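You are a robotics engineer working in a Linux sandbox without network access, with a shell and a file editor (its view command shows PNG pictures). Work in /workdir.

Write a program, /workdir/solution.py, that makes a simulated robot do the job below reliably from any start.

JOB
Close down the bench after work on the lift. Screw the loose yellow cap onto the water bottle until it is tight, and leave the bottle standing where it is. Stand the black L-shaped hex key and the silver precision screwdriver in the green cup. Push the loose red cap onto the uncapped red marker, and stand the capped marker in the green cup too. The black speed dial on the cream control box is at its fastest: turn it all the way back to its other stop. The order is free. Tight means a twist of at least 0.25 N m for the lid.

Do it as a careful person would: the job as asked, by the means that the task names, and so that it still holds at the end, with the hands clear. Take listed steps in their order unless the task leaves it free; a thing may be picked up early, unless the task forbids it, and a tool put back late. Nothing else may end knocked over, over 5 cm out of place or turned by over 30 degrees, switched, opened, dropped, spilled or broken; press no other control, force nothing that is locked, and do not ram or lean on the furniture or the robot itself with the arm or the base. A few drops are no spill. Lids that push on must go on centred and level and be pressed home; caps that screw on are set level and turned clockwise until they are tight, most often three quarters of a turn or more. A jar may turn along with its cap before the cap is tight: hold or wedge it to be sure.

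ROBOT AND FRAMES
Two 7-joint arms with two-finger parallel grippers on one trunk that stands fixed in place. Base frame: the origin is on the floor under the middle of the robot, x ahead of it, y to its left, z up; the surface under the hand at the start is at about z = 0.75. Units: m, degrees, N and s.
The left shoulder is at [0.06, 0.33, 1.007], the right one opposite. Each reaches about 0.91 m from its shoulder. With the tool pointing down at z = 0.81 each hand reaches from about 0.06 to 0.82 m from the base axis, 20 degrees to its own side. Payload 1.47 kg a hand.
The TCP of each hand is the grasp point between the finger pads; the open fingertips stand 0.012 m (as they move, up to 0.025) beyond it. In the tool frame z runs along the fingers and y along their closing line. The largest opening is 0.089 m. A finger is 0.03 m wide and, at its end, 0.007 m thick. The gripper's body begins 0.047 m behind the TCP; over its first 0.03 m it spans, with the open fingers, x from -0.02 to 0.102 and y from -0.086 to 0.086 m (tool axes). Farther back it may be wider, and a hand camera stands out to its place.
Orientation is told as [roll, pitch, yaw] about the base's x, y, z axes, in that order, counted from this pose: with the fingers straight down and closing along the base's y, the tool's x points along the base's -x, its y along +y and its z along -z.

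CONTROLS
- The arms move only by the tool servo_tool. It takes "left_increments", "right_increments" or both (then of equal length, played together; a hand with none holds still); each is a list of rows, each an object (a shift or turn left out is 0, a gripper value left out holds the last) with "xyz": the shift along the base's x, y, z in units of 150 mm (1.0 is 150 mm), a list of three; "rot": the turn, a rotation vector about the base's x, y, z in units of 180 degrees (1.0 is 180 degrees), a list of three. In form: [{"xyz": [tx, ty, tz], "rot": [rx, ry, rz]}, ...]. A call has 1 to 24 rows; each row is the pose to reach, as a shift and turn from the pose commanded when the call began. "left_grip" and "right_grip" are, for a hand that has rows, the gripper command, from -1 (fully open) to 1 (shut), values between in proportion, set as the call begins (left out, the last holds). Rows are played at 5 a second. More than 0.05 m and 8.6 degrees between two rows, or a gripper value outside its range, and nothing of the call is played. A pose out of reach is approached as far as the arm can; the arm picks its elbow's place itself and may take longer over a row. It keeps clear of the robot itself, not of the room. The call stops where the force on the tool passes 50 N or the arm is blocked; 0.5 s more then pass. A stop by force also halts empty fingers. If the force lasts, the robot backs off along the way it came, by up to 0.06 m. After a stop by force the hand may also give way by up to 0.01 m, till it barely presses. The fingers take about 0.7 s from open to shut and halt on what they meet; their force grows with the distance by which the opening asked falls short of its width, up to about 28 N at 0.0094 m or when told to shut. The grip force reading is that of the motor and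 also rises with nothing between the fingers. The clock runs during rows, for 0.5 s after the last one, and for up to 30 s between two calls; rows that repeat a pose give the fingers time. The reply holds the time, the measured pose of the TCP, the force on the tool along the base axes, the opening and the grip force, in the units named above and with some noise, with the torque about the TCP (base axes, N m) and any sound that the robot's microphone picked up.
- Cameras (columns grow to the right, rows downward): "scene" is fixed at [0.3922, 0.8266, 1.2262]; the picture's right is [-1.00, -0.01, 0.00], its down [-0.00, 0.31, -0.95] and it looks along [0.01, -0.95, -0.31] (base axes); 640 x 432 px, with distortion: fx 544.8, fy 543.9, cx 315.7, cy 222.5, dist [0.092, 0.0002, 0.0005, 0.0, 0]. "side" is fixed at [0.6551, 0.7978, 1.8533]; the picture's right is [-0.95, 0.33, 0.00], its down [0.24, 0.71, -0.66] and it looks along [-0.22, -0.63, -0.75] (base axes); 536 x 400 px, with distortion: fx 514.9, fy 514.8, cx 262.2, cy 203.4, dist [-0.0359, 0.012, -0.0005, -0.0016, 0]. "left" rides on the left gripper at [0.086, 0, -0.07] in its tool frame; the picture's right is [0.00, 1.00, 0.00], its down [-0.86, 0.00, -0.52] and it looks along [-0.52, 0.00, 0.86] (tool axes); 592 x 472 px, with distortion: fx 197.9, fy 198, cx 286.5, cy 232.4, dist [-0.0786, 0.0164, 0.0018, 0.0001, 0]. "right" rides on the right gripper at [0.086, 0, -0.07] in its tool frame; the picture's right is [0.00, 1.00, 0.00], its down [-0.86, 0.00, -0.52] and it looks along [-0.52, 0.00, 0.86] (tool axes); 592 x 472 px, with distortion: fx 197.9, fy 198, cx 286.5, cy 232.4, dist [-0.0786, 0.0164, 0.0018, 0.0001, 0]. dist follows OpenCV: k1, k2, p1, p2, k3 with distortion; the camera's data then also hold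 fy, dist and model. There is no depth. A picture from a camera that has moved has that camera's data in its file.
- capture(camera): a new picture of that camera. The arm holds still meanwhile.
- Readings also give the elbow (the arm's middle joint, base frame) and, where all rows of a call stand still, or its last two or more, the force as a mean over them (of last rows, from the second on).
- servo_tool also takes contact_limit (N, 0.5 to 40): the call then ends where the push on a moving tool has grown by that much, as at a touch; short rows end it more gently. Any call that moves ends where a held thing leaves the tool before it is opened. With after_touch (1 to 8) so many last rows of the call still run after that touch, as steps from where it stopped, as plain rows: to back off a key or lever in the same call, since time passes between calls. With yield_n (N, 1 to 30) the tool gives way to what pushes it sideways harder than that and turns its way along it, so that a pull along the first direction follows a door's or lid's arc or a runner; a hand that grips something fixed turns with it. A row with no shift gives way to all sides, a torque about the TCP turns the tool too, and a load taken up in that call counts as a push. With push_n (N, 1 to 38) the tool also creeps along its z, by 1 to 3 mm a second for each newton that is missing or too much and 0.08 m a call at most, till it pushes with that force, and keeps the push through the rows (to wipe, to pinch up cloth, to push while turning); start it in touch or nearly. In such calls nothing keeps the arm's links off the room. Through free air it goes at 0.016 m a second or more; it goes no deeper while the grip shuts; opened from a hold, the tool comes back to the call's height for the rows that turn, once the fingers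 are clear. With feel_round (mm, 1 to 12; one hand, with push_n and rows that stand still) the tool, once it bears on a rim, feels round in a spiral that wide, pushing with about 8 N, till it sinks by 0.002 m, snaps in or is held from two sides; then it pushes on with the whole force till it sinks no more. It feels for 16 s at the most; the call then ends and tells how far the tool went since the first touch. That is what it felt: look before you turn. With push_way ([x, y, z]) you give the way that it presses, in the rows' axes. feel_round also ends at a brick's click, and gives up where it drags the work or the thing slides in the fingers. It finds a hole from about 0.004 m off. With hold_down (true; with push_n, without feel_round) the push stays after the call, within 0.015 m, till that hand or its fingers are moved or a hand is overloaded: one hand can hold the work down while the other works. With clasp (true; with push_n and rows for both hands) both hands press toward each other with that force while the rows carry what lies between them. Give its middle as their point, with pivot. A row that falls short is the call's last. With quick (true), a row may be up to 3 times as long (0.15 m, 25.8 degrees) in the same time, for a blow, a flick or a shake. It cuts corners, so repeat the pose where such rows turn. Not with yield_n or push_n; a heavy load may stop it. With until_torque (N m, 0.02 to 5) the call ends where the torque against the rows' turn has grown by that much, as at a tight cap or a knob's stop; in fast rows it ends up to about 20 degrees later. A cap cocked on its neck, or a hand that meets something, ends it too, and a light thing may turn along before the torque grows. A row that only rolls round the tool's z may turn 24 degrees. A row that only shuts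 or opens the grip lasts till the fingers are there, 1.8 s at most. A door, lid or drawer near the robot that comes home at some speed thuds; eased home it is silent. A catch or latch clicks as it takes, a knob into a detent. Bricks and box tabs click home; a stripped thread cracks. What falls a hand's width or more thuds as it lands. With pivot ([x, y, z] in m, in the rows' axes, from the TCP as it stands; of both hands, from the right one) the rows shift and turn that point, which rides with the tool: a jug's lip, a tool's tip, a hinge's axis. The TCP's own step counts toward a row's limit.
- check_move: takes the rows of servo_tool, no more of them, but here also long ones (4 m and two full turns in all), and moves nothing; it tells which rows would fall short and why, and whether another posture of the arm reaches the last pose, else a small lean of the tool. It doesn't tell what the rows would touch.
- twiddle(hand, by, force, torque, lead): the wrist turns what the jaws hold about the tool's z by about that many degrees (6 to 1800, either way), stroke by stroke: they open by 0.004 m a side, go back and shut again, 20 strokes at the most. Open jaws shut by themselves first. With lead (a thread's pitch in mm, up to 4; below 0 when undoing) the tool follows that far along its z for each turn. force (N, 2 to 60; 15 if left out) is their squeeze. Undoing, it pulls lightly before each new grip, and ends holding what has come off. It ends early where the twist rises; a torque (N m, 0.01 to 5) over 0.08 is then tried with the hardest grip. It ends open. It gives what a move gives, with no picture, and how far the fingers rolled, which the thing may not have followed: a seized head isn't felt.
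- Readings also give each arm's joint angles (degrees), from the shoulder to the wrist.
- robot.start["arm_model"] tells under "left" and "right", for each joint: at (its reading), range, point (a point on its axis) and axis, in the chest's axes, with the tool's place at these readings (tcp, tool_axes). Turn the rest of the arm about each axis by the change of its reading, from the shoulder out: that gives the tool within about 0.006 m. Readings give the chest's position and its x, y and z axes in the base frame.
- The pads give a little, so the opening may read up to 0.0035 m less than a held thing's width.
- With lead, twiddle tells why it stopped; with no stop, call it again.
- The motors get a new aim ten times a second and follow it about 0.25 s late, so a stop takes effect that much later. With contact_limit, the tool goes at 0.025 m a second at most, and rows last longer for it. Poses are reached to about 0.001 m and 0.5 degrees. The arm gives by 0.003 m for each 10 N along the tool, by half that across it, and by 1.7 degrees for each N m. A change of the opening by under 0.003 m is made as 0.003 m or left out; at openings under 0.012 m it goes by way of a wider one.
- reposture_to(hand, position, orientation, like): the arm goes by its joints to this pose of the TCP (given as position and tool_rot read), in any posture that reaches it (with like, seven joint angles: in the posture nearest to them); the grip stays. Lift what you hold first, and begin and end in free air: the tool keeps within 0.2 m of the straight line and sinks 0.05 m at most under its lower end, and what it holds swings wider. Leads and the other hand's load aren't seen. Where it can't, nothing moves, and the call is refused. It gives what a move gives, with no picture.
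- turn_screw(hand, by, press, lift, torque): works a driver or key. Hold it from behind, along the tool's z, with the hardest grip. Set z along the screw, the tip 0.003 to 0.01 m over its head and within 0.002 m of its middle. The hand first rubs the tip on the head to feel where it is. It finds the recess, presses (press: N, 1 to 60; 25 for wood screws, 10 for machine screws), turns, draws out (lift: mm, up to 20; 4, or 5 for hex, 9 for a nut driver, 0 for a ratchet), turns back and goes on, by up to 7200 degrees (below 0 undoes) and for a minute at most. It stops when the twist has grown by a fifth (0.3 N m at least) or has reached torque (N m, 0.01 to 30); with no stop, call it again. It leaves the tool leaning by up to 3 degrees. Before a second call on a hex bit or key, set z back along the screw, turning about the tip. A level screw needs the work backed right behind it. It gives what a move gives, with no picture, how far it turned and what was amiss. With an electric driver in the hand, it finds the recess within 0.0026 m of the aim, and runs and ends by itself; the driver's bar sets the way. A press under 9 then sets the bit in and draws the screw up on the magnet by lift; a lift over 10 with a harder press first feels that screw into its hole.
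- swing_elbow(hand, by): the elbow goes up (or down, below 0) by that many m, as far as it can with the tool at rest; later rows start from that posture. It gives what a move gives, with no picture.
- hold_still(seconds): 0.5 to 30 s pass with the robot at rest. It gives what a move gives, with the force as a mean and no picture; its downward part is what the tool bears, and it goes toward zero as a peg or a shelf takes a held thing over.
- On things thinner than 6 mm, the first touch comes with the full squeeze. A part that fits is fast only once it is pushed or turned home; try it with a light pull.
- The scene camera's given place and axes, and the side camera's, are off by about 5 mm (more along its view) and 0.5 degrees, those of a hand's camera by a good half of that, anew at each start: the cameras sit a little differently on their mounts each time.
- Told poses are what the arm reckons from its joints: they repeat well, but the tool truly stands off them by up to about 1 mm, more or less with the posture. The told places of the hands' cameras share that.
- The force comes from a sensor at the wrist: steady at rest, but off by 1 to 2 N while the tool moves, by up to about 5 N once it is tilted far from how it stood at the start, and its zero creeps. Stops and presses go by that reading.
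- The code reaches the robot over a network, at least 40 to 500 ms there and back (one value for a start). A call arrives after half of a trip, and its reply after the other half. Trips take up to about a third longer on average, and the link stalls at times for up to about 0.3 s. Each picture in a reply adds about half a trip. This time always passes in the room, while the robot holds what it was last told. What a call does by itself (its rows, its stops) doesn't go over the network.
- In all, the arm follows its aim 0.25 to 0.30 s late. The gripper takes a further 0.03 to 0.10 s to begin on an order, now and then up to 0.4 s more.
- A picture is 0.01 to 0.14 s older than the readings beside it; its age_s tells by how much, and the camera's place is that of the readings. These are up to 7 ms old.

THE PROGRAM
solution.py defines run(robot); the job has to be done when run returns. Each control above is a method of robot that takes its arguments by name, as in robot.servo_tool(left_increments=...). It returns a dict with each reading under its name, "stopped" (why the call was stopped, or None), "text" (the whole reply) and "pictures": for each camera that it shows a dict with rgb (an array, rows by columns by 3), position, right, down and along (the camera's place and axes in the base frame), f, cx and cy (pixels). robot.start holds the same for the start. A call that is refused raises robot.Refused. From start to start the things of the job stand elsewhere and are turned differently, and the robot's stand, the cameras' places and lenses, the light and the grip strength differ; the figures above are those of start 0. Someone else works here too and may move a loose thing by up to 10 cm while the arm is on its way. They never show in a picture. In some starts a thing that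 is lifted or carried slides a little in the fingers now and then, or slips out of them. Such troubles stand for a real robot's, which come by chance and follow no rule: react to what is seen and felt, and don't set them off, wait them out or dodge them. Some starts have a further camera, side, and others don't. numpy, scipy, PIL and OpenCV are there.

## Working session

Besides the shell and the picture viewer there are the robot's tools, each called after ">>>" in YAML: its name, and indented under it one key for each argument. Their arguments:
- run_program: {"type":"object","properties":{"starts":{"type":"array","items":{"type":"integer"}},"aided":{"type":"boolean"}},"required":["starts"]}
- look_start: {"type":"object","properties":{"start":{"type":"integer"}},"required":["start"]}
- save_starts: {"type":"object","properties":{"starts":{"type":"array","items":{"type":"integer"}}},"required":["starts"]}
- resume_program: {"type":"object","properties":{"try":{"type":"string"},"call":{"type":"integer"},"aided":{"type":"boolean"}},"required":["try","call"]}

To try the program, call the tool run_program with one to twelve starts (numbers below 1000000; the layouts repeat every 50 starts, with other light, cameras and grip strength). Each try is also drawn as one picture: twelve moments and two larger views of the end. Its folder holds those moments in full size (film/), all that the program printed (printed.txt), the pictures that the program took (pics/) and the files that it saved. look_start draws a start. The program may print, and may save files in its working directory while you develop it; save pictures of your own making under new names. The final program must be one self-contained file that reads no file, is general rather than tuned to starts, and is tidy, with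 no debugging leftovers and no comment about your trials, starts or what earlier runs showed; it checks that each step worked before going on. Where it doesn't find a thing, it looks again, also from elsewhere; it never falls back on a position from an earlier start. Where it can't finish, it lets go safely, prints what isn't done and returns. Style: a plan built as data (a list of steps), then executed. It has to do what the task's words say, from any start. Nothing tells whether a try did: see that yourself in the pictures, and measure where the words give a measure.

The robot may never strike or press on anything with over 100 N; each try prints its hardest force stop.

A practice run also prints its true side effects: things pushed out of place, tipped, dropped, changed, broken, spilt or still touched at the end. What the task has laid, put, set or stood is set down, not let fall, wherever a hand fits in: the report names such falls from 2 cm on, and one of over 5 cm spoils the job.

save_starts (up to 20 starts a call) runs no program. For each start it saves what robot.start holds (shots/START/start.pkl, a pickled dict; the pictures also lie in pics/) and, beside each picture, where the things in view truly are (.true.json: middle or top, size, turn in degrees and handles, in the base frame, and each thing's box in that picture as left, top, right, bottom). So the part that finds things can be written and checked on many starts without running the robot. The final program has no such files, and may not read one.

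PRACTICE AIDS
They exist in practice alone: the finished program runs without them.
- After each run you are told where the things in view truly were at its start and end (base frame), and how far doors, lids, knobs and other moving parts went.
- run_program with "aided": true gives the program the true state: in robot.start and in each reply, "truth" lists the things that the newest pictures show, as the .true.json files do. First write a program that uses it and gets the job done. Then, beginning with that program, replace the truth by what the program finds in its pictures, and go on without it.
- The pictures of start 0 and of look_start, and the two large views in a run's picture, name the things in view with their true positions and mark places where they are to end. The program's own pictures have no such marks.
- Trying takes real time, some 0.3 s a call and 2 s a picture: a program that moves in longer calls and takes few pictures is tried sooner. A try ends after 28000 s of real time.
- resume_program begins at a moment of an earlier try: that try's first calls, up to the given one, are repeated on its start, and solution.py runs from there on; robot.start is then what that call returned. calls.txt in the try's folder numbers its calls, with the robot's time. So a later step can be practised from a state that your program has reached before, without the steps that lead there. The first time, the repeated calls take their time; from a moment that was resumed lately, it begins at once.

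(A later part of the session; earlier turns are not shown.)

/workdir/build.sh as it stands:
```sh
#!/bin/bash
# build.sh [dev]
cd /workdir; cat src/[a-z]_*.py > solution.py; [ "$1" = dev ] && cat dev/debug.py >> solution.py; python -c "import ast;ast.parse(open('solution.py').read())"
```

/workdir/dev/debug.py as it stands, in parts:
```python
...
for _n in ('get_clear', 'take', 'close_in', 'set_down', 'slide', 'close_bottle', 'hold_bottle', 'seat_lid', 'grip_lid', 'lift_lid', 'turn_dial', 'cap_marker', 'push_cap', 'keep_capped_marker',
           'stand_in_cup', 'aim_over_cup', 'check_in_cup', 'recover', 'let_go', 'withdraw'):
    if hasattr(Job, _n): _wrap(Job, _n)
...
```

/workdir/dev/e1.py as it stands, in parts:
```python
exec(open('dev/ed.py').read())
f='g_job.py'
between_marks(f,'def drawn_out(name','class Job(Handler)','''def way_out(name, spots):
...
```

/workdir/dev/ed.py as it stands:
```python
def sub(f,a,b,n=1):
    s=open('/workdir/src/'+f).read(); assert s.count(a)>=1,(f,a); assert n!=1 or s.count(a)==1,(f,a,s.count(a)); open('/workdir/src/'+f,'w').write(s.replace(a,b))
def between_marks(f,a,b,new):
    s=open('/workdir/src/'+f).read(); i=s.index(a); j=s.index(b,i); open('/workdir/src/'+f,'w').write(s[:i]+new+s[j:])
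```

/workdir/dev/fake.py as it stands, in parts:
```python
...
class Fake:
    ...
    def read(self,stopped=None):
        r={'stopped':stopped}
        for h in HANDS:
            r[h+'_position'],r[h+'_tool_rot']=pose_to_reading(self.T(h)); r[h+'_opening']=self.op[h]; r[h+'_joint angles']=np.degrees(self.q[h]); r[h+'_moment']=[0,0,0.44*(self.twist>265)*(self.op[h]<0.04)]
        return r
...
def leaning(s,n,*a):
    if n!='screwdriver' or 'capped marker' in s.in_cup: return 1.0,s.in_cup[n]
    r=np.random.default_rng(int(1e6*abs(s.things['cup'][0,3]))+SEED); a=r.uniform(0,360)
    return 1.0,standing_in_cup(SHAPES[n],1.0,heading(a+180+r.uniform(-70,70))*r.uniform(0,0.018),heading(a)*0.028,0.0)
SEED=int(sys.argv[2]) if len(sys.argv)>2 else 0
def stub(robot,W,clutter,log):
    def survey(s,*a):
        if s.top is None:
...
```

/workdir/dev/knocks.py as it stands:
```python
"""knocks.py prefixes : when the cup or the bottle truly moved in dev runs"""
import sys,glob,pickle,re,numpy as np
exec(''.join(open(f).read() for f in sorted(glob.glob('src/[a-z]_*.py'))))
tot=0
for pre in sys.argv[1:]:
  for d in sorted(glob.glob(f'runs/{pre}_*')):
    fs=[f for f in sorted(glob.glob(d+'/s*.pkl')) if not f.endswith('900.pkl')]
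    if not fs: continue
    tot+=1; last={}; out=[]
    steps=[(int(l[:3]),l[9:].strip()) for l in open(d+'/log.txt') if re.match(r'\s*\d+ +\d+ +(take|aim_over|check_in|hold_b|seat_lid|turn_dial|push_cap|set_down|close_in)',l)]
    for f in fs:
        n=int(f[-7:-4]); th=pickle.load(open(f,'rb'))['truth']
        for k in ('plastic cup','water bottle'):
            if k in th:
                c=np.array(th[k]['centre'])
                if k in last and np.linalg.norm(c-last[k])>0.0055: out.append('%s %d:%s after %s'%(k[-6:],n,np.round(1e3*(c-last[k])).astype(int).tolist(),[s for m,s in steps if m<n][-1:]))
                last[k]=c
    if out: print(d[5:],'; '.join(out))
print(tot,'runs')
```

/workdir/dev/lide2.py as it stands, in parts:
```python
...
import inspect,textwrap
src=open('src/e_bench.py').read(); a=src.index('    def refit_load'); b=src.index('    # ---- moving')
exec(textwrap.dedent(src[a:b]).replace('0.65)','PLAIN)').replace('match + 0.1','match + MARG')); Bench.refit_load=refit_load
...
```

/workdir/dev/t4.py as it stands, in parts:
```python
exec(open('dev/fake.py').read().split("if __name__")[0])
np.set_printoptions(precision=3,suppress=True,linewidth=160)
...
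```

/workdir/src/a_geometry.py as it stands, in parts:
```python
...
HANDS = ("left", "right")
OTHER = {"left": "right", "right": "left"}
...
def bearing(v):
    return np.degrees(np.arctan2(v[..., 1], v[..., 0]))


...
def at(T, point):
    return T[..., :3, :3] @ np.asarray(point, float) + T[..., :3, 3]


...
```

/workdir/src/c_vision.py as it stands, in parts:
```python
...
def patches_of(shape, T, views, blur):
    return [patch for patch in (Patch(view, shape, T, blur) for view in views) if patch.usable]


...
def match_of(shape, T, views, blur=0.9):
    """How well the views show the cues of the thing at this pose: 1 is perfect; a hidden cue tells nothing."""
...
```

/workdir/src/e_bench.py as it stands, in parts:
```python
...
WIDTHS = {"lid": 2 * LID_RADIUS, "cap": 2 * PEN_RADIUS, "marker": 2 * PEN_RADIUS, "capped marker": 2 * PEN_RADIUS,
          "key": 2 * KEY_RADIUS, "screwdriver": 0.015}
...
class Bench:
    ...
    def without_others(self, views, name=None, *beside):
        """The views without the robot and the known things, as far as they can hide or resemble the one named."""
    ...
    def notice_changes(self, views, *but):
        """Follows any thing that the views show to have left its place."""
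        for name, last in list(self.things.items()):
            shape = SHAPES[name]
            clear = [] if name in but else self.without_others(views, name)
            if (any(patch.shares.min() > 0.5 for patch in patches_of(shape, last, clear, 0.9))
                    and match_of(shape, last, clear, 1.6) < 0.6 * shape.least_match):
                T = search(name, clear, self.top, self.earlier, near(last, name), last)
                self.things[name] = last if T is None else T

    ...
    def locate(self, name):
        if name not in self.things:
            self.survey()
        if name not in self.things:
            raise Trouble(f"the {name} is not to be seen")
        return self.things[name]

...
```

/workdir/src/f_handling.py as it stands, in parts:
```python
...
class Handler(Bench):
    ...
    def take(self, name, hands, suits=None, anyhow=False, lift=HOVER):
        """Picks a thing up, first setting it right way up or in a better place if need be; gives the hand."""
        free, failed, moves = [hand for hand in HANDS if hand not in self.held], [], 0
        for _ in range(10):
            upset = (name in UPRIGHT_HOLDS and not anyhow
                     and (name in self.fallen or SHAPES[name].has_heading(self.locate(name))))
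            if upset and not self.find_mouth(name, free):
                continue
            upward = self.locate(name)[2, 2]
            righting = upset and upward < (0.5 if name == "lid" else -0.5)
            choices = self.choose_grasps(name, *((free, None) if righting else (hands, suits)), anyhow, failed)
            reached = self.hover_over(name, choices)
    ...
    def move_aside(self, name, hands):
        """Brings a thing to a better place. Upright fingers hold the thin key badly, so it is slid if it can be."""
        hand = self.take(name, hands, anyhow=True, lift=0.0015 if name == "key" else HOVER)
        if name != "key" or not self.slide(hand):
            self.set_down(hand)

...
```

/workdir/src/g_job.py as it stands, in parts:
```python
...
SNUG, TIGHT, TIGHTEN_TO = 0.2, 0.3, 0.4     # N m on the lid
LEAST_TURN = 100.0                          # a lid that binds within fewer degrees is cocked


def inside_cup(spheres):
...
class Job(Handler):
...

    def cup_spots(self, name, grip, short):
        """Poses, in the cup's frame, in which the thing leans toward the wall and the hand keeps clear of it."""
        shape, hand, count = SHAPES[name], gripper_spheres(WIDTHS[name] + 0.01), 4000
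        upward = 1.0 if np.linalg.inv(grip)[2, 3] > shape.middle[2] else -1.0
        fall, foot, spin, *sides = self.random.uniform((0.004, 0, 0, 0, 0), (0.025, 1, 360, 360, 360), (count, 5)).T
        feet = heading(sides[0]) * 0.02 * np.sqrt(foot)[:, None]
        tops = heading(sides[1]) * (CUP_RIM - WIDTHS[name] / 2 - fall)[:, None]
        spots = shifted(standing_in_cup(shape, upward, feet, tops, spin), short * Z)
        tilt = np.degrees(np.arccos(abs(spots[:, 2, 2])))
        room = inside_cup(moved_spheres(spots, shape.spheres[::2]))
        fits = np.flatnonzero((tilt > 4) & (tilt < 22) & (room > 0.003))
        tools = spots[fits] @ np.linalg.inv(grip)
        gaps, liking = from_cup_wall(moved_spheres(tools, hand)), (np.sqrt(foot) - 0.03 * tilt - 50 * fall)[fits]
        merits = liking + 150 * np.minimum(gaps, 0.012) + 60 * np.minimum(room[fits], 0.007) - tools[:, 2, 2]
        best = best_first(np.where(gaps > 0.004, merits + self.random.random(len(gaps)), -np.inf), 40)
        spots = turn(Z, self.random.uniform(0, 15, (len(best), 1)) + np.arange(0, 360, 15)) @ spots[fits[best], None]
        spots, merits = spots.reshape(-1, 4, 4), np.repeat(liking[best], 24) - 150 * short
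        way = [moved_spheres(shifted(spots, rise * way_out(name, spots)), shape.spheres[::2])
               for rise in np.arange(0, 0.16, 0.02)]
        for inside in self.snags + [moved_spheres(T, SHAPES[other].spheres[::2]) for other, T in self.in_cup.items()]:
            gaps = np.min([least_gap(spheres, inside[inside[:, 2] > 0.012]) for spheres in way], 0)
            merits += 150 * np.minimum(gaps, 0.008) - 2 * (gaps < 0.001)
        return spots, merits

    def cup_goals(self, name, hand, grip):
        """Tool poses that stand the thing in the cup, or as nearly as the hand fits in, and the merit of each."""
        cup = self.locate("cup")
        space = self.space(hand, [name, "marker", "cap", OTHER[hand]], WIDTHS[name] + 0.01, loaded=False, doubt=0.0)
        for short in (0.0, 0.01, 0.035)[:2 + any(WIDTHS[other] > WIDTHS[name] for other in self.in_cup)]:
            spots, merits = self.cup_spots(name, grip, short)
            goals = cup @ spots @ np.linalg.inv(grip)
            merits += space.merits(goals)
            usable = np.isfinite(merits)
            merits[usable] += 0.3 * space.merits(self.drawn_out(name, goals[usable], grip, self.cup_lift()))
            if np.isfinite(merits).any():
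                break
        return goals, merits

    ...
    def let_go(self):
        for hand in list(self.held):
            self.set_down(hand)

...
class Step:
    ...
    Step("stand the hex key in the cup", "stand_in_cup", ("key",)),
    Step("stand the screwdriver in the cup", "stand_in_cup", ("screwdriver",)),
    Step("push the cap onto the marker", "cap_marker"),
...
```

```bash
cd /workdir; python - <<'E'
exec(open('dev/ed.py').read())
sub('e_bench.py','''            clear = [] if name in but else self.without_others(views, name)
            if (any(patch.shares.min() > 0.5 for patch in patches_of(shape, last, clear, 0.9))
                    and match_of(shape, last, clear, 1.6) < 0.6 * shape.least_match):''','''            clear = [] if name in but else self.without_others(views, name)
            if (any(patch.shares.min() > 0.5 for patch in patches_of(shape, last, clear, 0.9))
                    and match_of(shape, last, clear, 1.6) < (0.72 if name == "cup" else 0.6 * shape.least_match)):''')
sub('g_job.py','''        space = self.space(hand, [name, "marker", "cap", OTHER[hand]], WIDTHS[name] + 0.01, loaded=False, doubt=0.0)''','''        own = ["marker", "cap", name] if name == "capped marker" else [name]
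        space = self.space(hand, own + [OTHER[hand]], WIDTHS[name] + 0.01, loaded=False, doubt=0.0)''')
sub('g_job.py','''    def cup_spots(self, name, grip, short):''','''    def clear_round_cup(self):
        """Moves marker and cap away from where the screwdriver may come to lean over them."""
        self.let_go()
        for name in ("marker", "cap") if "cap" in self.loose else ():
            if np.linalg.norm((at(self.locate(name), 0.03 * Z) - self.locate("cup")[:3, 3])[:2]) < OVERHANG:
                self.move_aside(name, HANDS)

    def cup_spots(self, name, grip, short):''')
sub('g_job.py','''LEAST_TURN = 100.0                          # a lid that binds within fewer degrees is cocked
''','''LEAST_TURN = 100.0                          # a lid that binds within fewer degrees is cocked
OVERHANG = 0.095                            # nearer to the cup's axis, what leans out of it is in a hand's way
''')
sub('g_job.py','''    Step("stand the screwdriver in the cup"''','''    Step("make room round the cup", "clear_round_cup"),
    Step("stand the screwdriver in the cup"''')
sub('f_handling.py','''        free, failed, moves = [hand for hand in HANDS if hand not in self.held], [], 0
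''','''        free, hands = ([hand for hand in some if hand not in self.held] for some in (HANDS, hands))
        failed, moves = [], 0
''')
s=open('dev/fake.py').read()
s=s.replace("a=r.uniform(0,360)\n","a=r.uniform(0,360)\n    if SEED==0:\n        ps=[at(s.things[m],0.03*Z)-s.things['cup'][:3,3] for m in('marker','cap') if m in s.things]\n        if ps: a=bearing(min(ps,key=np.linalg.norm))\n")
open('dev/fake.py','w').write(s)
E
(python dev/fake.py "[31,36,26,14,39,12,22]" & python dev/fake.py "[27,10,9,37,30,23,18]"; wait) 2>&1 | sed 's/lid:.*key:\([^ ]*\) in/key:\1 in/' | cut -c1-260
```

```text
27 45s 131c 1331r 2j key:r50/30 in-16 cup:r28/10 scre:r36/36 in-18 cup:r48/11 mark:r15/21 in+13 cap:l8/26 in+13 cup:l11/14
31 53s 167c 1642r 3j key:l46/31 in-22 cup:l33/9 mark:l0/15 in+13 RELAY cap:r0/26 in+14 RELAY scre:r15/16 in+13 cup:r68/7 mark:r10/38 in-27 cap:l0/40 in-23 cup:l4/14
10 57s 127c 1316r 2j key:l48/30 in-17 cup:l31/6 scre:l27/38 in+13 cup:l55/8 mark:r12/19 in+10 cap:l0/35 in+14 cup:l6/13
36 71s 161c 1582r 3j key:l47/31 in-20 cup:l33/9 cap:r2/10 in+6 RELAY scre:l35/36 in+11 cup:l48/11 mark:l4/15 in+17 cap:r0/40 in-29 cup:r5/14
9 64s 146c 1449r 2j key:l47/31 in-20 cup:l33/9 scre:r49/17 in-14 cup:r38/13 mark:r3/37 in+13 cap:l10/15 in+6 cup:l15/14
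26 74s 144c 1472r 3j key:r37/24 in-18 cup:r44/6 mark:l6/12 in+14 RELAY scre:l44/33 in-11 cup:l40/9 mark:r8/38 in-26 cap:l7/13 in+9 cup:l5/15
37 43s 134c 1345r 6j key:l47/31 in+13 cup:l36/9 scre:l23/38 in+12 cup:l51/4 mark:r35/25 in+14 cap:l8/33 in+13 cup:l16/15
14 52s 141c 1408r 4j key:r39/14 in+13 cup:r46/6 mark:l1/14 in+13 RELAY scre:l23/21 in+13 cup:l62/6 mark:r10/38 in-27 cap:l24/40 in+13 cup:l22/16
30 53s 147c 1435r 2j key:l46/31 in-16 cup:l30/8 scre:l33/26 in-15 cup:l52/9 mark:r9/17 in+13 cap:l9/40 in+11 cup:l8/15
39 58s 147c 1518r 1j key:r54/12 in-21 cup:r30/10 cap:r0/15 in+14 RELAY scre:r30/37 in-15 cup:r52/8 mark:l5/24 in+13 cap:r0/40 in-28 cup:r4/14
23 50s 141c 1354r 1j key:r45/9 in+14 cup:r39/8 scre:r30/37 in-20 cup:r52/4 mark:r9/38 in+13 cap:l0/16 in+9 cup:l4/14
12 42s 138c 1444r 3j key:l46/31 in-23 cup:l34/8 scre:l21/35 in+13 cup:l58/5 mark:r10/17 in-9 cap:l0/19 in+13 cup:l5/15
18 50s 132c 1409r 0j key:l43/33 in+14 cup:l42/8 scre:r19/38 in+13 cup:r62/5 mark:r6/37 in+13 cap:l0/17 in+15 cup:l5/14
22 43s 131c 1311r 4j key:r47/24 in+8 cup:r27/8 scre:r40/35 in-18 cup:r44/8 mark:r8/19 in+13 cap:l0/40 in+14 cup:l5/14
```

```bash
cd /workdir; sed -i "s/'stand_in_cup', 'aim_over_cup',/'stand_in_cup', 'clear_round_cup', 'aim_over_cup',/" dev/debug.py; ./build.sh dev
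```

```text
(no output)
```

>>> run_program:
  starts: [81,86,176,164,89,83]
  aided: true

```text
start 81: the program ran to its end; ended at 642 s after 256 calls; force stops 0; side effects: none; picture: runs/045_start81/film.png
truly, at the start (base frame, m): water bottle middle [0.399, -0.055, 0.856], turned -23.0 degrees; hex key middle [0.55, 0.415, 0.752], turned -101.0 degrees; plastic cup middle [0.4, 0.182, 0.8], turned -156.0 degrees; permanent marker middle [0.449, 0.1, 0.759], turned -90.0 degrees; precision screwdriver middle [0.395, -0.21, 0.759], turned 86.0 degrees; speed dial middle [0.742, 0.097, 0.804], turned to 70.0 degrees (shut 0.0, open 70.0); marker cap middle [0.37, 0.261, 0.773], turned -90.0 degrees; short test block middle [0.65, 0.3, 0.787], turned -93.0 degrees
truly, at the end (base frame, m): water bottle middle [0.399, -0.056, 0.856], turned -24.0 degrees; hex key middle [0.403, 0.194, 0.798], turned -72.0 degrees; plastic cup middle [0.4, 0.182, 0.8], turned -156.0 degrees; permanent marker middle [0.414, 0.166, 0.817], turned -35.0 degrees; precision screwdriver middle [0.414, 0.2, 0.837], turned 41.0 degrees; speed dial middle [0.742, 0.097, 0.804], turned to 0.0 degrees (shut 0.0, open 70.0); network plug tab middle [0.434, -0.559, 0.77], turned to -0.0 degrees (shut 0.0, open 14.0); ctrl key middle [0.43, -0.601, 0.774], slid to -0.0 (shut 0.0, open 0.002); network plug middle [0.434, -0.558, 0.762], turned -174.0 degrees; fn key middle [0.432, -0.622, 0.774], slid to -0.0 (shut 0.0, open 0.002); shift key middle [0.449, -0.608, 0.774], slid to -0.0 (shut 0.0, open 0.002); super key middle [0.434, -0.64, 0.774], slid to -0.0 (shut 0.0, open 0.002); caps key middle [0.467, -0.601, 0.774], slid to -0.0 (shut 0.0, open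 0.002); z key middle [0.452, -0.638, 0.774], slid to -0.0 (shut 0.0, open 0.002); alt key middle [0.436, -0.659, 0.774], slid to -0.0 (shut 0.0, open 0.002); tab key middle [0.485, -0.597, 0.774], slid to -0.0 (shut 0.0, open 0.002)
truly, parts that move: speed dial turns from 0 (shut) to 70 (open) degrees: 70 at the start, -0 to 70 on the way, 0 at the end; power switch turns from 0 (shut) to 20 (open) degrees: 20 at the start, 20 to 20 on the way, 20 at the end; down button slides from 0 (shut) to 3 (open) mm: -0 at the start, -0 to -0 on the way, -0 at the end; probe button slides from 0 (shut) to 3 (open) mm: -0 at the start, -0 to -0 on the way, -0 at the end; up button slides from 0 (shut) to 3 (open) mm: -0 at the start, -0 to -0 on the way, -0 at the end; ctrl key slides from 0 (shut) to 2 (open) mm: -0 at the start, -0 to -0 on the way, -0 at the end; backtick key slides from 0 (shut) to 2 (open) mm: -0 at the start, -0 to -0 on the way, -0 at the end; tab key slides from 0 (shut) to 2 (open) mm: -0 at the start, -0 to -0 on the way, -0 at the end
done: screw the lid onto the bottle
done: turn the speed dial to slow
done: stand the hex key in the cup
done: make room round the cup
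done: stand the screwdriver in the cup
done: push the cap onto the marker
done: stand the marker in the cup

start 86: the program ran to its end; ended at 612 s after 293 calls; force stops 0; side effects: none; picture: runs/045_start86/film.png
truly, at the start (base frame, m): water bottle middle [0.516, 0.014, 0.856], turned -166.0 degrees; hex key middle [0.408, 0.396, 0.752], turned -152.0 degrees; plastic cup middle [0.385, 0.201, 0.8], turned -100.0 degrees; permanent marker middle [0.399, 0.05, 0.759], turned -90.0 degrees; precision screwdriver middle [0.35, -0.175, 0.759], turned 10.0 degrees; speed dial middle [0.692, 0.047, 0.804], turned to 70.0 degrees (shut 0.0, open 70.0); marker cap middle [0.32, 0.211, 0.773], turned -90.0 degrees; short test block middle [0.6, 0.25, 0.787], turned -93.0 degrees
truly, at the end (base frame, m): water bottle middle [0.518, 0.015, 0.856], turned -168.0 degrees; hex key middle [0.369, 0.202, 0.801], turned 9.0 degrees; plastic cup middle [0.385, 0.201, 0.8], turned -101.0 degrees; permanent marker middle [0.398, 0.196, 0.813], turned -151.0 degrees; precision screwdriver middle [0.363, 0.19, 0.842], turned -172.0 degrees; speed dial middle [0.691, 0.048, 0.804], turned to -0.0 degrees (shut 0.0, open 70.0); network plug tab middle [0.384, -0.609, 0.77], turned to -0.0 degrees (shut 0.0, open 14.0); network plug middle [0.384, -0.608, 0.762], turned -174.0 degrees; ctrl key middle [0.38, -0.651, 0.774], slid to -0.0 (shut 0.0, open 0.002); shift key middle [0.399, -0.658, 0.774], slid to -0.0 (shut 0.0, open 0.002); fn key middle [0.382, -0.672, 0.774], slid to -0.0 (shut 0.0, open 0.002); caps key middle [0.417, -0.651, 0.774], slid to -0.0 (shut 0.0, open 0.002); tab key middle [0.435, -0.647, 0.774], slid to -0.0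 (shut 0.0, open 0.002); super key middle [0.384, -0.69, 0.774], slid to -0.0 (shut 0.0, open 0.002); backtick key middle [0.453, -0.64, 0.774], slid to -0.0 (shut 0.0, open 0.002); z key middle [0.402, -0.688, 0.774], slid to -0.0 (shut 0.0, open 0.002)
truly, parts that move: speed dial turns from 0 (shut) to 70 (open) degrees: 70 at the start, -0 to 70 on the way, -0 at the end; power switch turns from 0 (shut) to 20 (open) degrees: 20 at the start, 20 to 20 on the way, 20 at the end; down button slides from 0 (shut) to 3 (open) mm: -0 at the start, -0 to -0 on the way, -0 at the end; probe button slides from 0 (shut) to 3 (open) mm: -0 at the start, -0 to -0 on the way, -0 at the end; up button slides from 0 (shut) to 3 (open) mm: -0 at the start, -0 to -0 on the way, -0 at the end; cycle button slides from 0 (shut) to 3 (open) mm: -0 at the start, -0 to -0 on the way, -0 at the end; emergency stop slides from 0 (shut) to 7 (open) mm: 0 at the start, 0 to 0 on the way, 0 at the end; shift key slides from 0 (shut) to 2 (open) mm: -0 at the start, -0 to -0 on the way, -0 at the end
done: screw the lid onto the bottle
done: turn the speed dial to slow
done: stand the hex key in the cup
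done: make room round the cup
done: stand the screwdriver in the cup
done: push the cap onto the marker
done: stand the marker in the cup

start 176: the program ran to its end; ended at 573 s after 258 calls; force stops 0; side effects: none; picture: runs/045_start176/film.png
truly, at the start (base frame, m): water bottle middle [0.412, -0.042, 0.856], turned 97.0 degrees; hex key middle [0.528, 0.25, 0.752], turned -168.0 degrees; plastic cup middle [0.429, 0.119, 0.8], turned 99.0 degrees; permanent marker middle [0.449, 0.05, 0.759], turned -90.0 degrees; precision screwdriver middle [0.462, -0.248, 0.759], turned 59.0 degrees; speed dial middle [0.742, 0.047, 0.804], turned to 70.0 degrees (shut 0.0, open 70.0); marker cap middle [0.37, 0.211, 0.773], turned -90.0 degrees
truly, at the end (base frame, m): water bottle middle [0.412, -0.042, 0.856], turned 96.0 degrees; hex key middle [0.424, 0.126, 0.798], turned -140.0 degrees; plastic cup middle [0.429, 0.119, 0.8], turned 100.0 degrees; permanent marker middle [0.438, 0.104, 0.813], turned -74.0 degrees; precision screwdriver middle [0.426, 0.134, 0.837], turned 90.0 degrees; speed dial middle [0.743, 0.046, 0.804], turned to 0.0 degrees (shut 0.0, open 70.0); network plug tab middle [0.434, -0.609, 0.77], turned to -0.0 degrees (shut 0.0, open 14.0); network plug middle [0.434, -0.608, 0.762], turned -174.0 degrees; ctrl key middle [0.43, -0.651, 0.774], slid to -0.0 (shut 0.0, open 0.002); fn key middle [0.432, -0.672, 0.774], slid to -0.0 (shut 0.0, open 0.002); shift key middle [0.449, -0.658, 0.774], slid to -0.0 (shut 0.0, open 0.002); caps key middle [0.467, -0.651, 0.774], slid to -0.0 (shut 0.0, open 0.002); super key middle [0.434, -0.69, 0.774], slid to -0.0 (shut 0.0, open 0.002); tab key middle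 [0.485, -0.647, 0.774], slid to -0.0 (shut 0.0, open 0.002); z key middle [0.452, -0.688, 0.774], slid to -0.0 (shut 0.0, open 0.002); a key middle [0.47, -0.677, 0.774], slid to -0.0 (shut 0.0, open 0.002)
truly, parts that move: speed dial turns from 0 (shut) to 70 (open) degrees: 70 at the start, -0 to 70 on the way, 0 at the end; power switch turns from 0 (shut) to 20 (open) degrees: 20 at the start, 20 to 20 on the way, 20 at the end; down button slides from 0 (shut) to 3 (open) mm: -0 at the start, -0 to -0 on the way, -0 at the end; backtick key slides from 0 (shut) to 2 (open) mm: -0 at the start, -0 to -0 on the way, -0 at the end; ctrl key slides from 0 (shut) to 2 (open) mm: -0 at the start, -0 to -0 on the way, -0 at the end; probe button slides from 0 (shut) to 3 (open) mm: -0 at the start, -0 to -0 on the way, -0 at the end; up button slides from 0 (shut) to 3 (open) mm: -0 at the start, -0 to -0 on the way, -0 at the end; cycle button slides from 0 (shut) to 3 (open) mm: -0 at the start, -0 to -0 on the way, -0 at the end
done: screw the lid onto the bottle
done: turn the speed dial to slow
done: stand the hex key in the cup
done: make room round the cup
done: stand the screwdriver in the cup
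done: push the cap onto the marker
done: stand the marker in the cup

start 164: the program ran to its end; ended at 871 s after 393 calls; force stops 0; side effects: none; picture: runs/045_start164/film.png
truly, at the start (base frame, m): water bottle middle [0.335, -0.145, 0.856], turned -22.0 degrees; hex key middle [0.308, 0.179, 0.752], turned -23.0 degrees; plastic cup middle [0.37, 0.025, 0.8], turned 150.0 degrees; permanent marker middle [0.399, 0.1, 0.759], turned -90.0 degrees; precision screwdriver middle [0.423, -0.231, 0.759], turned 175.0 degrees; speed dial middle [0.692, 0.097, 0.804], turned to 70.0 degrees (shut 0.0, open 70.0); marker cap middle [0.32, 0.261, 0.773], turned -90.0 degrees; short test block middle [0.6, 0.3, 0.787], turned -93.0 degrees
truly, at the end (base frame, m): water bottle middle [0.335, -0.145, 0.856], turned -23.0 degrees; hex key middle [0.358, 0.012, 0.799], turned 40.0 degrees; plastic cup middle [0.353, 0.022, 0.8], turned 138.0 degrees; permanent marker middle [0.343, 0.029, 0.814], turned -83.0 degrees; precision screwdriver middle [0.338, 0.008, 0.835], turned -171.0 degrees; speed dial middle [0.692, 0.096, 0.804], turned to -0.0 degrees (shut 0.0, open 70.0); network plug tab middle [0.384, -0.559, 0.77], turned to -0.0 degrees (shut 0.0, open 14.0); ctrl key middle [0.38, -0.601, 0.774], slid to -0.0 (shut 0.0, open 0.002); network plug middle [0.384, -0.558, 0.762], turned -174.0 degrees; fn key middle [0.382, -0.622, 0.774], slid to -0.0 (shut 0.0, open 0.002); shift key middle [0.399, -0.608, 0.774], slid to -0.0 (shut 0.0, open 0.002); caps key middle [0.417, -0.601, 0.774], slid to -0.0 (shut 0.0, open 0.002); super key middle [0.384, -0.64, 0.774], slid to -0.0 (shut 0.0, open 0.002); tab key middle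 [0.435, -0.597, 0.774], slid to -0.0 (shut 0.0, open 0.002); z key middle [0.402, -0.638, 0.774], slid to -0.0 (shut 0.0, open 0.002); a key middle [0.42, -0.627, 0.774], slid to -0.0 (shut 0.0, open 0.002)
truly, parts that move: speed dial turns from 0 (shut) to 70 (open) degrees: 70 at the start, -0 to 70 on the way, -0 at the end; power switch turns from 0 (shut) to 20 (open) degrees: 20 at the start, 20 to 20 on the way, 20 at the end; down button slides from 0 (shut) to 3 (open) mm: -0 at the start, -0 to -0 on the way, -0 at the end; probe button slides from 0 (shut) to 3 (open) mm: -0 at the start, -0 to -0 on the way, -0 at the end; up button slides from 0 (shut) to 3 (open) mm: -0 at the start, -0 to -0 on the way, -0 at the end; cycle button slides from 0 (shut) to 3 (open) mm: -0 at the start, -0 to -0 on the way, -0 at the end; esc key slides from 0 (shut) to 2 (open) mm: -0 at the start, -0 to -0 on the way, -0 at the end; backtick key slides from 0 (shut) to 2 (open) mm: -0 at the start, -0 to -0 on the way, -0 at the end
push the cap onto the marker: the cap slipped from the fingers
stand the marker in the cup: the capped marker does not go down into the cup
done: screw the lid onto the bottle
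done: turn the speed dial to slow
done: stand the hex key in the cup
done: make room round the cup
done: stand the screwdriver in the cup
done: push the cap onto the marker
done: stand the marker in the cup

start 89: the program ran to its end; ended at 509 s after 245 calls; force stops 0; side effects: none; picture: runs/045_start89/film.png
truly, at the start (base frame, m): water bottle middle [0.352, -0.097, 0.856], turned 135.0 degrees; hex key middle [0.564, 0.203, 0.752], turned -22.0 degrees; plastic cup middle [0.443, 0.131, 0.8], turned 40.0 degrees; permanent marker middle [0.449, 0.0, 0.759], turned -90.0 degrees; precision screwdriver middle [0.46, -0.287, 0.759], turned 96.0 degrees; speed dial middle [0.742, -0.003, 0.804], turned to 70.0 degrees (shut 0.0, open 70.0); marker cap middle [0.37, 0.161, 0.773], turned -90.0 degrees; short test block middle [0.65, 0.2, 0.787], turned -93.0 degrees; usb stick middle [0.614, -0.117, 0.754], turned -20.0 degrees
truly, at the end (base frame, m): water bottle middle [0.352, -0.096, 0.856], turned 135.0 degrees; hex key middle [0.439, 0.139, 0.797], turned -64.0 degrees; plastic cup middle [0.439, 0.128, 0.8], turned 35.0 degrees; permanent marker middle [0.449, 0.109, 0.818], turned 130.0 degrees; precision screwdriver middle [0.437, 0.15, 0.838], turned 128.0 degrees; speed dial middle [0.742, -0.002, 0.804], turned to -0.0 degrees (shut 0.0, open 70.0); network plug tab middle [0.434, -0.659, 0.77], turned to -0.0 degrees (shut 0.0, open 14.0); network plug middle [0.434, -0.658, 0.762], turned -174.0 degrees; ctrl key middle [0.43, -0.701, 0.774], slid to -0.0 (shut 0.0, open 0.002); shift key middle [0.449, -0.708, 0.774], slid to -0.0 (shut 0.0, open 0.002); fn key middle [0.432, -0.722, 0.774], slid to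 -0.0 (shut 0.0, open 0.002); caps key middle [0.467, -0.701, 0.774], slid to -0.0 (shut 0.0, open 0.002); tab key middle [0.485, -0.697, 0.774], slid to -0.0 (shut 0.0, open 0.002); backtick key middle [0.503, -0.69, 0.774], slid to -0.0 (shut 0.0, open 0.002); esc key middle [0.519, -0.688, 0.774], slid to -0.0 (shut 0.0, open 0.002); one key middle [0.505, -0.709, 0.774], slid to -0.0 (shut 0.0, open 0.002)
truly, parts that move: speed dial turns from 0 (shut) to 70 (open) degrees: 70 at the start, -0 to 70 on the way, -0 at the end; power switch turns from 0 (shut) to 20 (open) degrees: 20 at the start, 20 to 20 on the way, 20 at the end; down button slides from 0 (shut) to 3 (open) mm: -0 at the start, -0 to -0 on the way, -0 at the end; probe button slides from 0 (shut) to 3 (open) mm: -0 at the start, -0 to -0 on the way, -0 at the end; up button slides from 0 (shut) to 3 (open) mm: -0 at the start, -0 to -0 on the way, -0 at the end; cycle button slides from 0 (shut) to 3 (open) mm: -0 at the start, -0 to -0 on the way, -0 at the end; emergency stop slides from 0 (shut) to 7 (open) mm: 0 at the start, 0 to 0 on the way, 0 at the end; tab key slides from 0 (shut) to 2 (open) mm: -0 at the start, -0 to -0 on the way, -0 at the end
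done: screw the lid onto the bottle
done: turn the speed dial to slow
done: stand the hex key in the cup
done: make room round the cup
done: stand the screwdriver in the cup
done: push the cap onto the marker
done: stand the marker in the cup

start 83: the program ran to its end; ended at 4385 s after 2149 calls; force stops 0; side effects: beaker tipped; beaker was pushed out of place; picture: runs/045_start83/film.png
truly, at the start (base frame, m): water bottle middle [0.477, 0.131, 0.856], turned -22.0 degrees; hex key middle [0.504, 0.296, 0.752], turned -57.0 degrees; plastic cup middle [0.57, 0.1, 0.8], turned -90.0 degrees; permanent marker middle [0.449, 0.05, 0.759], turned -90.0 degrees; precision screwdriver middle [0.464, -0.077, 0.759], turned 33.0 degrees; speed dial middle [0.742, 0.047, 0.804], turned to 70.0 degrees (shut 0.0, open 70.0); marker cap middle [0.37, 0.211, 0.773], turned -90.0 degrees; short test block middle [0.65, 0.25, 0.787], turned -93.0 degrees
truly, at the end (base frame, m): water bottle middle [0.477, 0.131, 0.856], turned -23.0 degrees; hex key middle [0.567, 0.153, 0.762], turned -70.0 degrees; plastic cup middle [0.581, 0.15, 0.782], turned -151.0 degrees; permanent marker middle [0.47, -0.215, 0.759], turned 146.0 degrees; precision screwdriver middle [0.609, -0.325, 0.758], turned -88.0 degrees; speed dial middle [0.743, 0.046, 0.804], turned to 0.0 degrees (shut 0.0, open 70.0); network plug tab middle [0.434, -0.609, 0.77], turned to -0.0 degrees (shut 0.0, open 14.0); network plug middle [0.434, -0.608, 0.762], turned -174.0 degrees; ctrl key middle [0.43, -0.651, 0.774], slid to -0.0 (shut 0.0, open 0.002); fn key middle [0.432, -0.672, 0.774], slid to -0.0 (shut 0.0, open 0.002); shift key middle [0.449, -0.658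, 0.774], slid to -0.0 (shut 0.0, open 0.002); caps key middle [0.467, -0.651, 0.774], slid to -0.0 (shut 0.0, open 0.002); super key middle [0.434, -0.69, 0.774], slid to -0.0 (shut 0.0, open 0.002); tab key middle [0.485, -0.647, 0.774], slid to -0.0 (shut 0.0, open 0.002); z key middle [0.452, -0.688, 0.774], slid to -0.0 (shut 0.0, open 0.002); a key middle [0.47, -0.677, 0.774], slid to -0.0 (shut 0.0, open 0.002)
truly, parts that move: speed dial turns from 0 (shut) to 70 (open) degrees: 70 at the start, -0 to 70 on the way, 0 at the end; power switch turns from 0 (shut) to 20 (open) degrees: 20 at the start, 20 to 20 on the way, 20 at the end; down button slides from 0 (shut) to 3 (open) mm: -0 at the start, -0 to -0 on the way, -0 at the end; backtick key slides from 0 (shut) to 2 (open) mm: -0 at the start, -0 to -0 on the way, -0 at the end; ctrl key slides from 0 (shut) to 2 (open) mm: -0 at the start, -0 to -0 on the way, -0 at the end; probe button slides from 0 (shut) to 3 (open) mm: -0 at the start, -0 to -0 on the way, -0 at the end; up button slides from 0 (shut) to 3 (open) mm: -0 at the start, -0 to -0 on the way, -0 at the end; cycle button slides from 0 (shut) to 3 (open) mm: -0 at the start, -0 to -0 on the way, -0 at the end
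stand the screwdriver in the cup: the screwdriver does not go down into the cup
stand the screwdriver in the cup: could not take aim at the cup
stand the screwdriver in the cup: the screwdriver does not go down into the cup
stand the screwdriver in the cup: the screwdriver does not go down into the cup
stand the marker in the cup: the capped marker does not go down into the cup
stand the marker in the cup: the capped marker is not in the cup
stand the marker in the cup: the capped marker does not go down into the cup
stand the marker in the cup: the capped marker does not go down into the cup
stand the screwdriver in the cup: the screwdriver does not go down into the cup
stand the screwdriver in the cup: the screwdriver does not go down into the cup
stand the screwdriver in the cup: the screwdriver does not go down into the cup
stand the screwdriver in the cup: the screwdriver does not go down into the cup
stand the marker in the cup: the capped marker does not go down into the cup
stand the marker in the cup: the capped marker does not go down into the cup
stand the marker in the cup: the capped marker does not go down into the cup
stand the marker in the cup: the capped marker does not go down into the cup
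stand the screwdriver in the cup: the screwdriver does not go down into the cup
stand the screwdriver in the cup: the screwdriver does not go down into the cup
stand the screwdriver in the cup: the screwdriver does not go down into the cup
stand the screwdriver in the cup: the screwdriver does not go down into the cup
stand the marker in the cup: the capped marker does not go down into the cup
stand the marker in the cup: the capped marker does not go down into the cup
stand the marker in the cup: the capped marker does not go down into the cup
stand the marker in the cup: the capped marker does not go down into the cup
done: screw the lid onto the bottle
done: turn the speed dial to slow
done: stand the hex key in the cup
done: make room round the cup
NOT done: stand the screwdriver in the cup
done: push the cap onto the marker
NOT done: stand the marker in the cup
```

```bash
cd /workdir; python dev/knocks.py 045 | cut -c1-600; W=190 dev/L 045_start83 "stand_in_cup key" 75
```

```text
045_start164 ic cup 321:[-6, 0, 0] after ['aim_over_cup left']; ic cup 348:[-8, 1, 0] after ['aim_over_cup left']
045_start83 ic cup 1:[16, 41, -18] after []; ic cup 103:[-16, -42, 18] after ['7  aim_over_cup right']; ic cup 33:[16, 42, -18] after ['hold_bottle left']; ic cup 108:[-16, -42, 18] after ['0  aim_over_cup right']; ic cup 81:[16, 42, -18] after ['take key']; ic cup 117:[-16, -42, 18] after ['2  aim_over_cup left']; ic cup 174:[16, 42, -18] after ['6  aim_over_cup right']; ic cup 120:[-16, -42, 18] after ['8  aim_over_cup left']; ic cup 203:[16, 42, -18] after ['3  aim_over_cup left']; ic cup 123:[-16, -42, 18] after ['2  aim_over_cup left']; ic cup 233:[16, 42, -18] after ['4  set_down left'];
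6 runs
 80  163 stand_in_cup key
 80  163  take key
 85  185  close_in left key
 86  185  refit key at [504,293,753] err [0,-2.8,0.8] dyaw -0.2
 89  189  refit key at [504,293,753] err [0,-2.8,0.8] dyaw 0.4
 93  197  . l 8 rows {push_n: 3,push_way: [-0,-0,-1]} -> [466,323.8,778.4] op 12.5 F [-1.8,0.2,4] M [-0.18,-0.06,0.02] 
 94  202  . l 1 rows {left_grip: 1.0} -> [466.2,323.7,778.2] op 6.1 F [-2.5,0,4.1] M [-0.18,-0.12,0.03] 
 95  204  aim_over_cup left
103  220  load key match 0.72 at [588,100,921] err [-0.5,-1.5,0.8] tilt 16/80 grip [45.4,0.2,82.5] [-0.7,0,-0.71]
103  220  refit cup at [570,98,800] err [-0.2,-1.9,0] tilt 0/0
107  231  . l 14 rows {cl: 2.0} -> [568.5,95.9,855.2] op 6.1 F [-0.6,-0.4,1.1] M [0.04,-0.06,0] ST12 the force  []
110  234  check_in_cup key left
117  252  refit cup at [570,100,800] err [0.3,-0.3,0] tilt 0/0
117  252  in cup key sure 0.55 at [588,102,800] err [0.5,-0.1,-0.5] tilt 6/83
117  252 clear_round_cup
117  252  let_go
117  252 stand_in_cup screwdriver
117  252  take screwdriver
119  266  close_in left screwdriver
120  266  refit screwdriver at [433,-100,758] err [-30.9,-23.1,-0.5] dyaw -179.2
123  271  refit screwdriver at [431,-100,758] err [-33.1,-23.1,-0.5] dyaw -179.7
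126  276  . l 1 rows {left_grip: 1.0} -> [404.8,-117,780.8] op 17.9 F [-0.4,-0.9,0.2] M [0.05,-0.04,0.01] 
128  279  lifted inward [476,-106,851]
128  279  aim_over_cup left
137  295  load screwdriver match 0.43 at [554,78,960] err [-3.7,-1.8,41.4] tilt 7/85 grip [74.7,-0.1,89.7] [-0.76,-0,-0.65]
137  295  refit cup at [569,101,800] err [-0.7,1,0] tilt 0/0
140  301  . l 22 rows {cl: 3.0} -> [565.4,97.1,908.6] op 17.9 F [-0.5,0.6,-1] M [-0.18,-0.01,0.06] ST18 the force  []
141  303  aim_over_cup left
152  321  load screwdriver match 0.57 at [540,72,952] err [-9.9,-11.8,35.8] tilt 5/82 grip [57.7,0.6,111.9] [-0.62,-0.01,-0.79]
152  321  refit cup at [569,101,800] err [-0.5,0.6,0] tilt 0/0
155  329  . l 23 rows {cl: 3.0} -> [570.5,100.5,904.5] op 17.9 F [0.1,0.6,-0.9] M [-0.1,0.03,0.05] ST22 the force  []
156  331  aim_over_cup left
166  353  load screwdriver match 0.65 at [562,119,955] err [-2.7,17.6,32] tilt 8/72 grip [50.6,-0.7,119.6] [-0.49,0.01,-0.87]
166  353  refit cup at [577,110,800] err [-1.4,-3,0] tilt 0/0
176  374  load screwdriver match 0.57 at [593,109,968] err [11,2.2,38.8] tilt 21/65 grip [74.9,0.7,91.7] [-0.71,-0.01,-0.7]
176  374  refit cup at [577,112,800] err [-1.1,-1,0] tilt 0/0
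186  395  load screwdriver match 0.55 at [578,126,961] err [-5.3,-2,44.4] tilt 5/81 grip [69.8,1.6,92.1] [-0.65,-0.03,-0.76]
186  395  refit cup at [578,112,800] err [-0.1,-1.5,0] tilt 0/0
189  402  . l 22 rows {cl: 3.0} -> [579,118.4,907.2] op 17.9 F [-0.3,-0.7,0.2] M [0.03,0.05,0.03] ST18 the force  []
190  404  aim_over_cup left
201  429  load screwdriver match 0.36 at [579,117,958] err [3.9,3.5,43.5] tilt 6/86 grip [69.8,1.6,92.1] [-0.65,-0.03,-0.76]
201  429  refit cup at [578,115,800] err [-0.5,2.1,0] tilt 0/0
204  436  . l 22 rows {cl: 3.0} -> [581.5,121.7,908.3] op 17.9 F [-0.4,0.8,-0.9] M [-0.2,0.03,0.12] ST18 the force  []
205  438  TROUBLE the screwdriver does not go down into the cup
205  438 recover
205  438 stand_in_cup screwdriver
205  438  aim_over_cup left
215  461  load screwdriver match 0.74 at [570,128,953] err [-2.5,4.1,39.4] tilt 20/82 grip [45.8,-0,114.7] [-0.4,-0.01,-0.92]
215  461  refit cup at [578,112,800] err [-0.1,-0.7,0] tilt 0/0
218  469  . l 22 rows {cl: 3.0} -> [571.8,115.4,901.9] op 17.9 F [-0.6,-0.7,-0.2] M [0.04,-0.06,-0.02] ST21 the force  []
219  470  aim_over_cup left
230  496  load screwdriver match 0.55 at [576,100,956] err [1.8,-16.6,32.2] tilt 6/61 grip [47.8,1.3,115.7] [-0.38,-0.02,-0.92]
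230  496  refit cup at [576,98,800] err [-0.4,6.3,0] tilt 0/0
233  502  . l 22 rows {cl: 3.0} -> [578.4,85.4,910.1] op 17.9 F [-0.5,-0.4,-0.3] M [0.01,-0.1,0.03] ST19 the force  []
234  504  aim_over_cup left
245  530  load screwdriver match 0.83 at [588,101,973] err [17.8,23.1,29] tilt 50/34 grip [96.8,0.3,45.8] [-0.95,0,-0.31]
245  530  refit cup at [567,110,800] err [5.3,-19.9,18] tilt 0/86
258  558  load screwdriver match 0.42 at [576,89,958] err [3,-0.7,42.4] tilt 7/80 grip [96.2,0,45] [-0.95,0,-0.31]
258  558  refit cup at [543,119,800] err [-18.8,-10.6,18] tilt 0/86
264  577  NO ROUTE right 0
264  577  load screwdriver match 0.77 at [551,149,948] err [4.1,2.4,33.5] tilt 11/76 grip [92.9,0.2,71.8] [-0.82,0,-0.57]
264  577  refit cup None (true [0.562,0.13,0.782])
264  577  survey
267  582  get_clear right
268  582  NO ROUTE right 1
276  597  NO ROUTE right 0
276  597  load screwdriver match 0.84 at [548,112,957] err [3.8,7.8,32.3] tilt 6/67 grip [94.5,1,70] [-0.84,-0.01,-0.54]
276  597  refit cup at [557,126,800] err [-4.8,-4,18] tilt 0/86
276  597  TROUBLE could not take aim at the cup
276  597 recover
276  597 stand_in_cup screwdriver
276  597  aim_over_cup left
283  615  load screwdriver match 0.44 at [562,111,959] err [0.5,-8.2,34.4] tilt 4/68 grip [93.3,0.6,68.1] [-0.84,-0,-0.55]
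283  615  refit cup at [540,130,800] err [-21.6,-0.1,18] tilt 0/86
291  630  load screwdriver match 0.48 at [547,129,960] err [2,-7,36.9] tilt 6/69 grip [92.6,0.4,64.6] [-0.85,-0,-0.53]
```

```bash
cd /workdir; W=190 dev/L 045_start164 "keep_capped" 70
```

```text
296  661  keep_capped_marker right left
298  667 stand_in_cup capped marker
298  667  aim_over_cup left
311  694  load capped marker match 0.68 at [341,7,989] err [0.8,1.2,-0.8] tilt 8/8 grip [108.9,-0.2,39.8] [-0.99,-0,-0.16]
311  694  refit cup at [370,25,800] err [1.7,0.4,0] tilt 0/0
315  704  . l 10 rows {cl: 3.0} -> [368.4,24.3,925.6] op 17.6 F [0.1,-0.2,1.4] M [0.02,-0.03,0.06] ST3 the force  []
316  706  aim_over_cup left
324  721  load capped marker match 0.68 at [341,-1,990] err [0.3,0.9,-0.1] tilt 9/10 grip [108,0,40.5] [-0.98,-0,-0.17]
324  721  refit cup at [366,26,800] err [3.7,0.8,0] tilt 0/0
327  728  . l 24 rows {cl: 3.0} -> [353.1,15.1,983.4] op 17.6 F [-0.4,0,1.9] M [0.05,0.02,0.07] ST15 the force  []
328  729  aim_over_cup left
337  746  load capped marker match 0.71 at [334,3,988] err [0.7,1.1,0] tilt 12/12 grip [108.5,0.2,40.2] [-0.99,-0.01,-0.17]
337  746  refit cup at [362,26,800] err [0.4,1.4,0] tilt 0/0
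341  756  . l 10 rows {cl: 3.0} -> [359.4,22.1,926.5] op 17.6 F [-0.2,0.1,1.6] M [-0.03,-0.02,0.1] ST3 the force  []
342  758  aim_over_cup left
351  775  load capped marker match 0.69 at [347,10,989] err [1.2,1.4,-0.2] tilt 5/5 grip [108.5,0.5,39.9] [-0.99,-0.01,-0.16]
351  775  refit cup at [360,26,800] err [6.4,-0.2,0] tilt 0/0
360  794  load capped marker match 0.70 at [332,-8,989] err [1.1,0.6,0.3] tilt 12/12 grip [108.1,-0,41] [-0.98,-0,-0.17]
360  794  refit cup at [357,26,800] err [3.1,0.4,0] tilt 0/0
363  802  . l 24 rows {cl: 3.0} -> [349.9,18.3,932.6] op 17.6 F [-0.1,0.6,1.4] M [0.01,-0.01,0.12] ST24 the force  []
364  805  TROUBLE the capped marker does not go down into the cup
364  805 recover
364  805 stand_in_cup capped marker
364  805  aim_over_cup left
373  822  load capped marker match 0.71 at [328,-3,988] err [0.5,0.6,-0.4] tilt 12/12 grip [108,0.3,41.3] [-0.98,-0.01,-0.18]
373  822  refit cup at [355,27,800] err [1.1,0.9,0] tilt 0/0
378  837  . l 14 rows {cl: 2.0} -> [356.7,30.6,871.4] op 17.6 F [-0.6,0.5,0.3] M [-0.05,0.07,0.11] ST12 the force  []
381  841  check_in_cup capped marker left
390  859  refit cup at [354,22,800] err [0.7,-0.5,0] tilt 0/0
390  859  in cup capped marker sure 0.82 at [336,24,813] err [-7,-4.9,-1.4] tilt 6/12
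390  859  in cup screwdriver sure 0.62 at [357,20,840] err [19.1,12.3,4.6] tilt 4/76
390  859  in cup key sure 0.58 at [357,10,798] err [-0.5,-2.1,-1.2] tilt 39/118
390  859 withdraw
393  871 END wall 870 cpu 116
```

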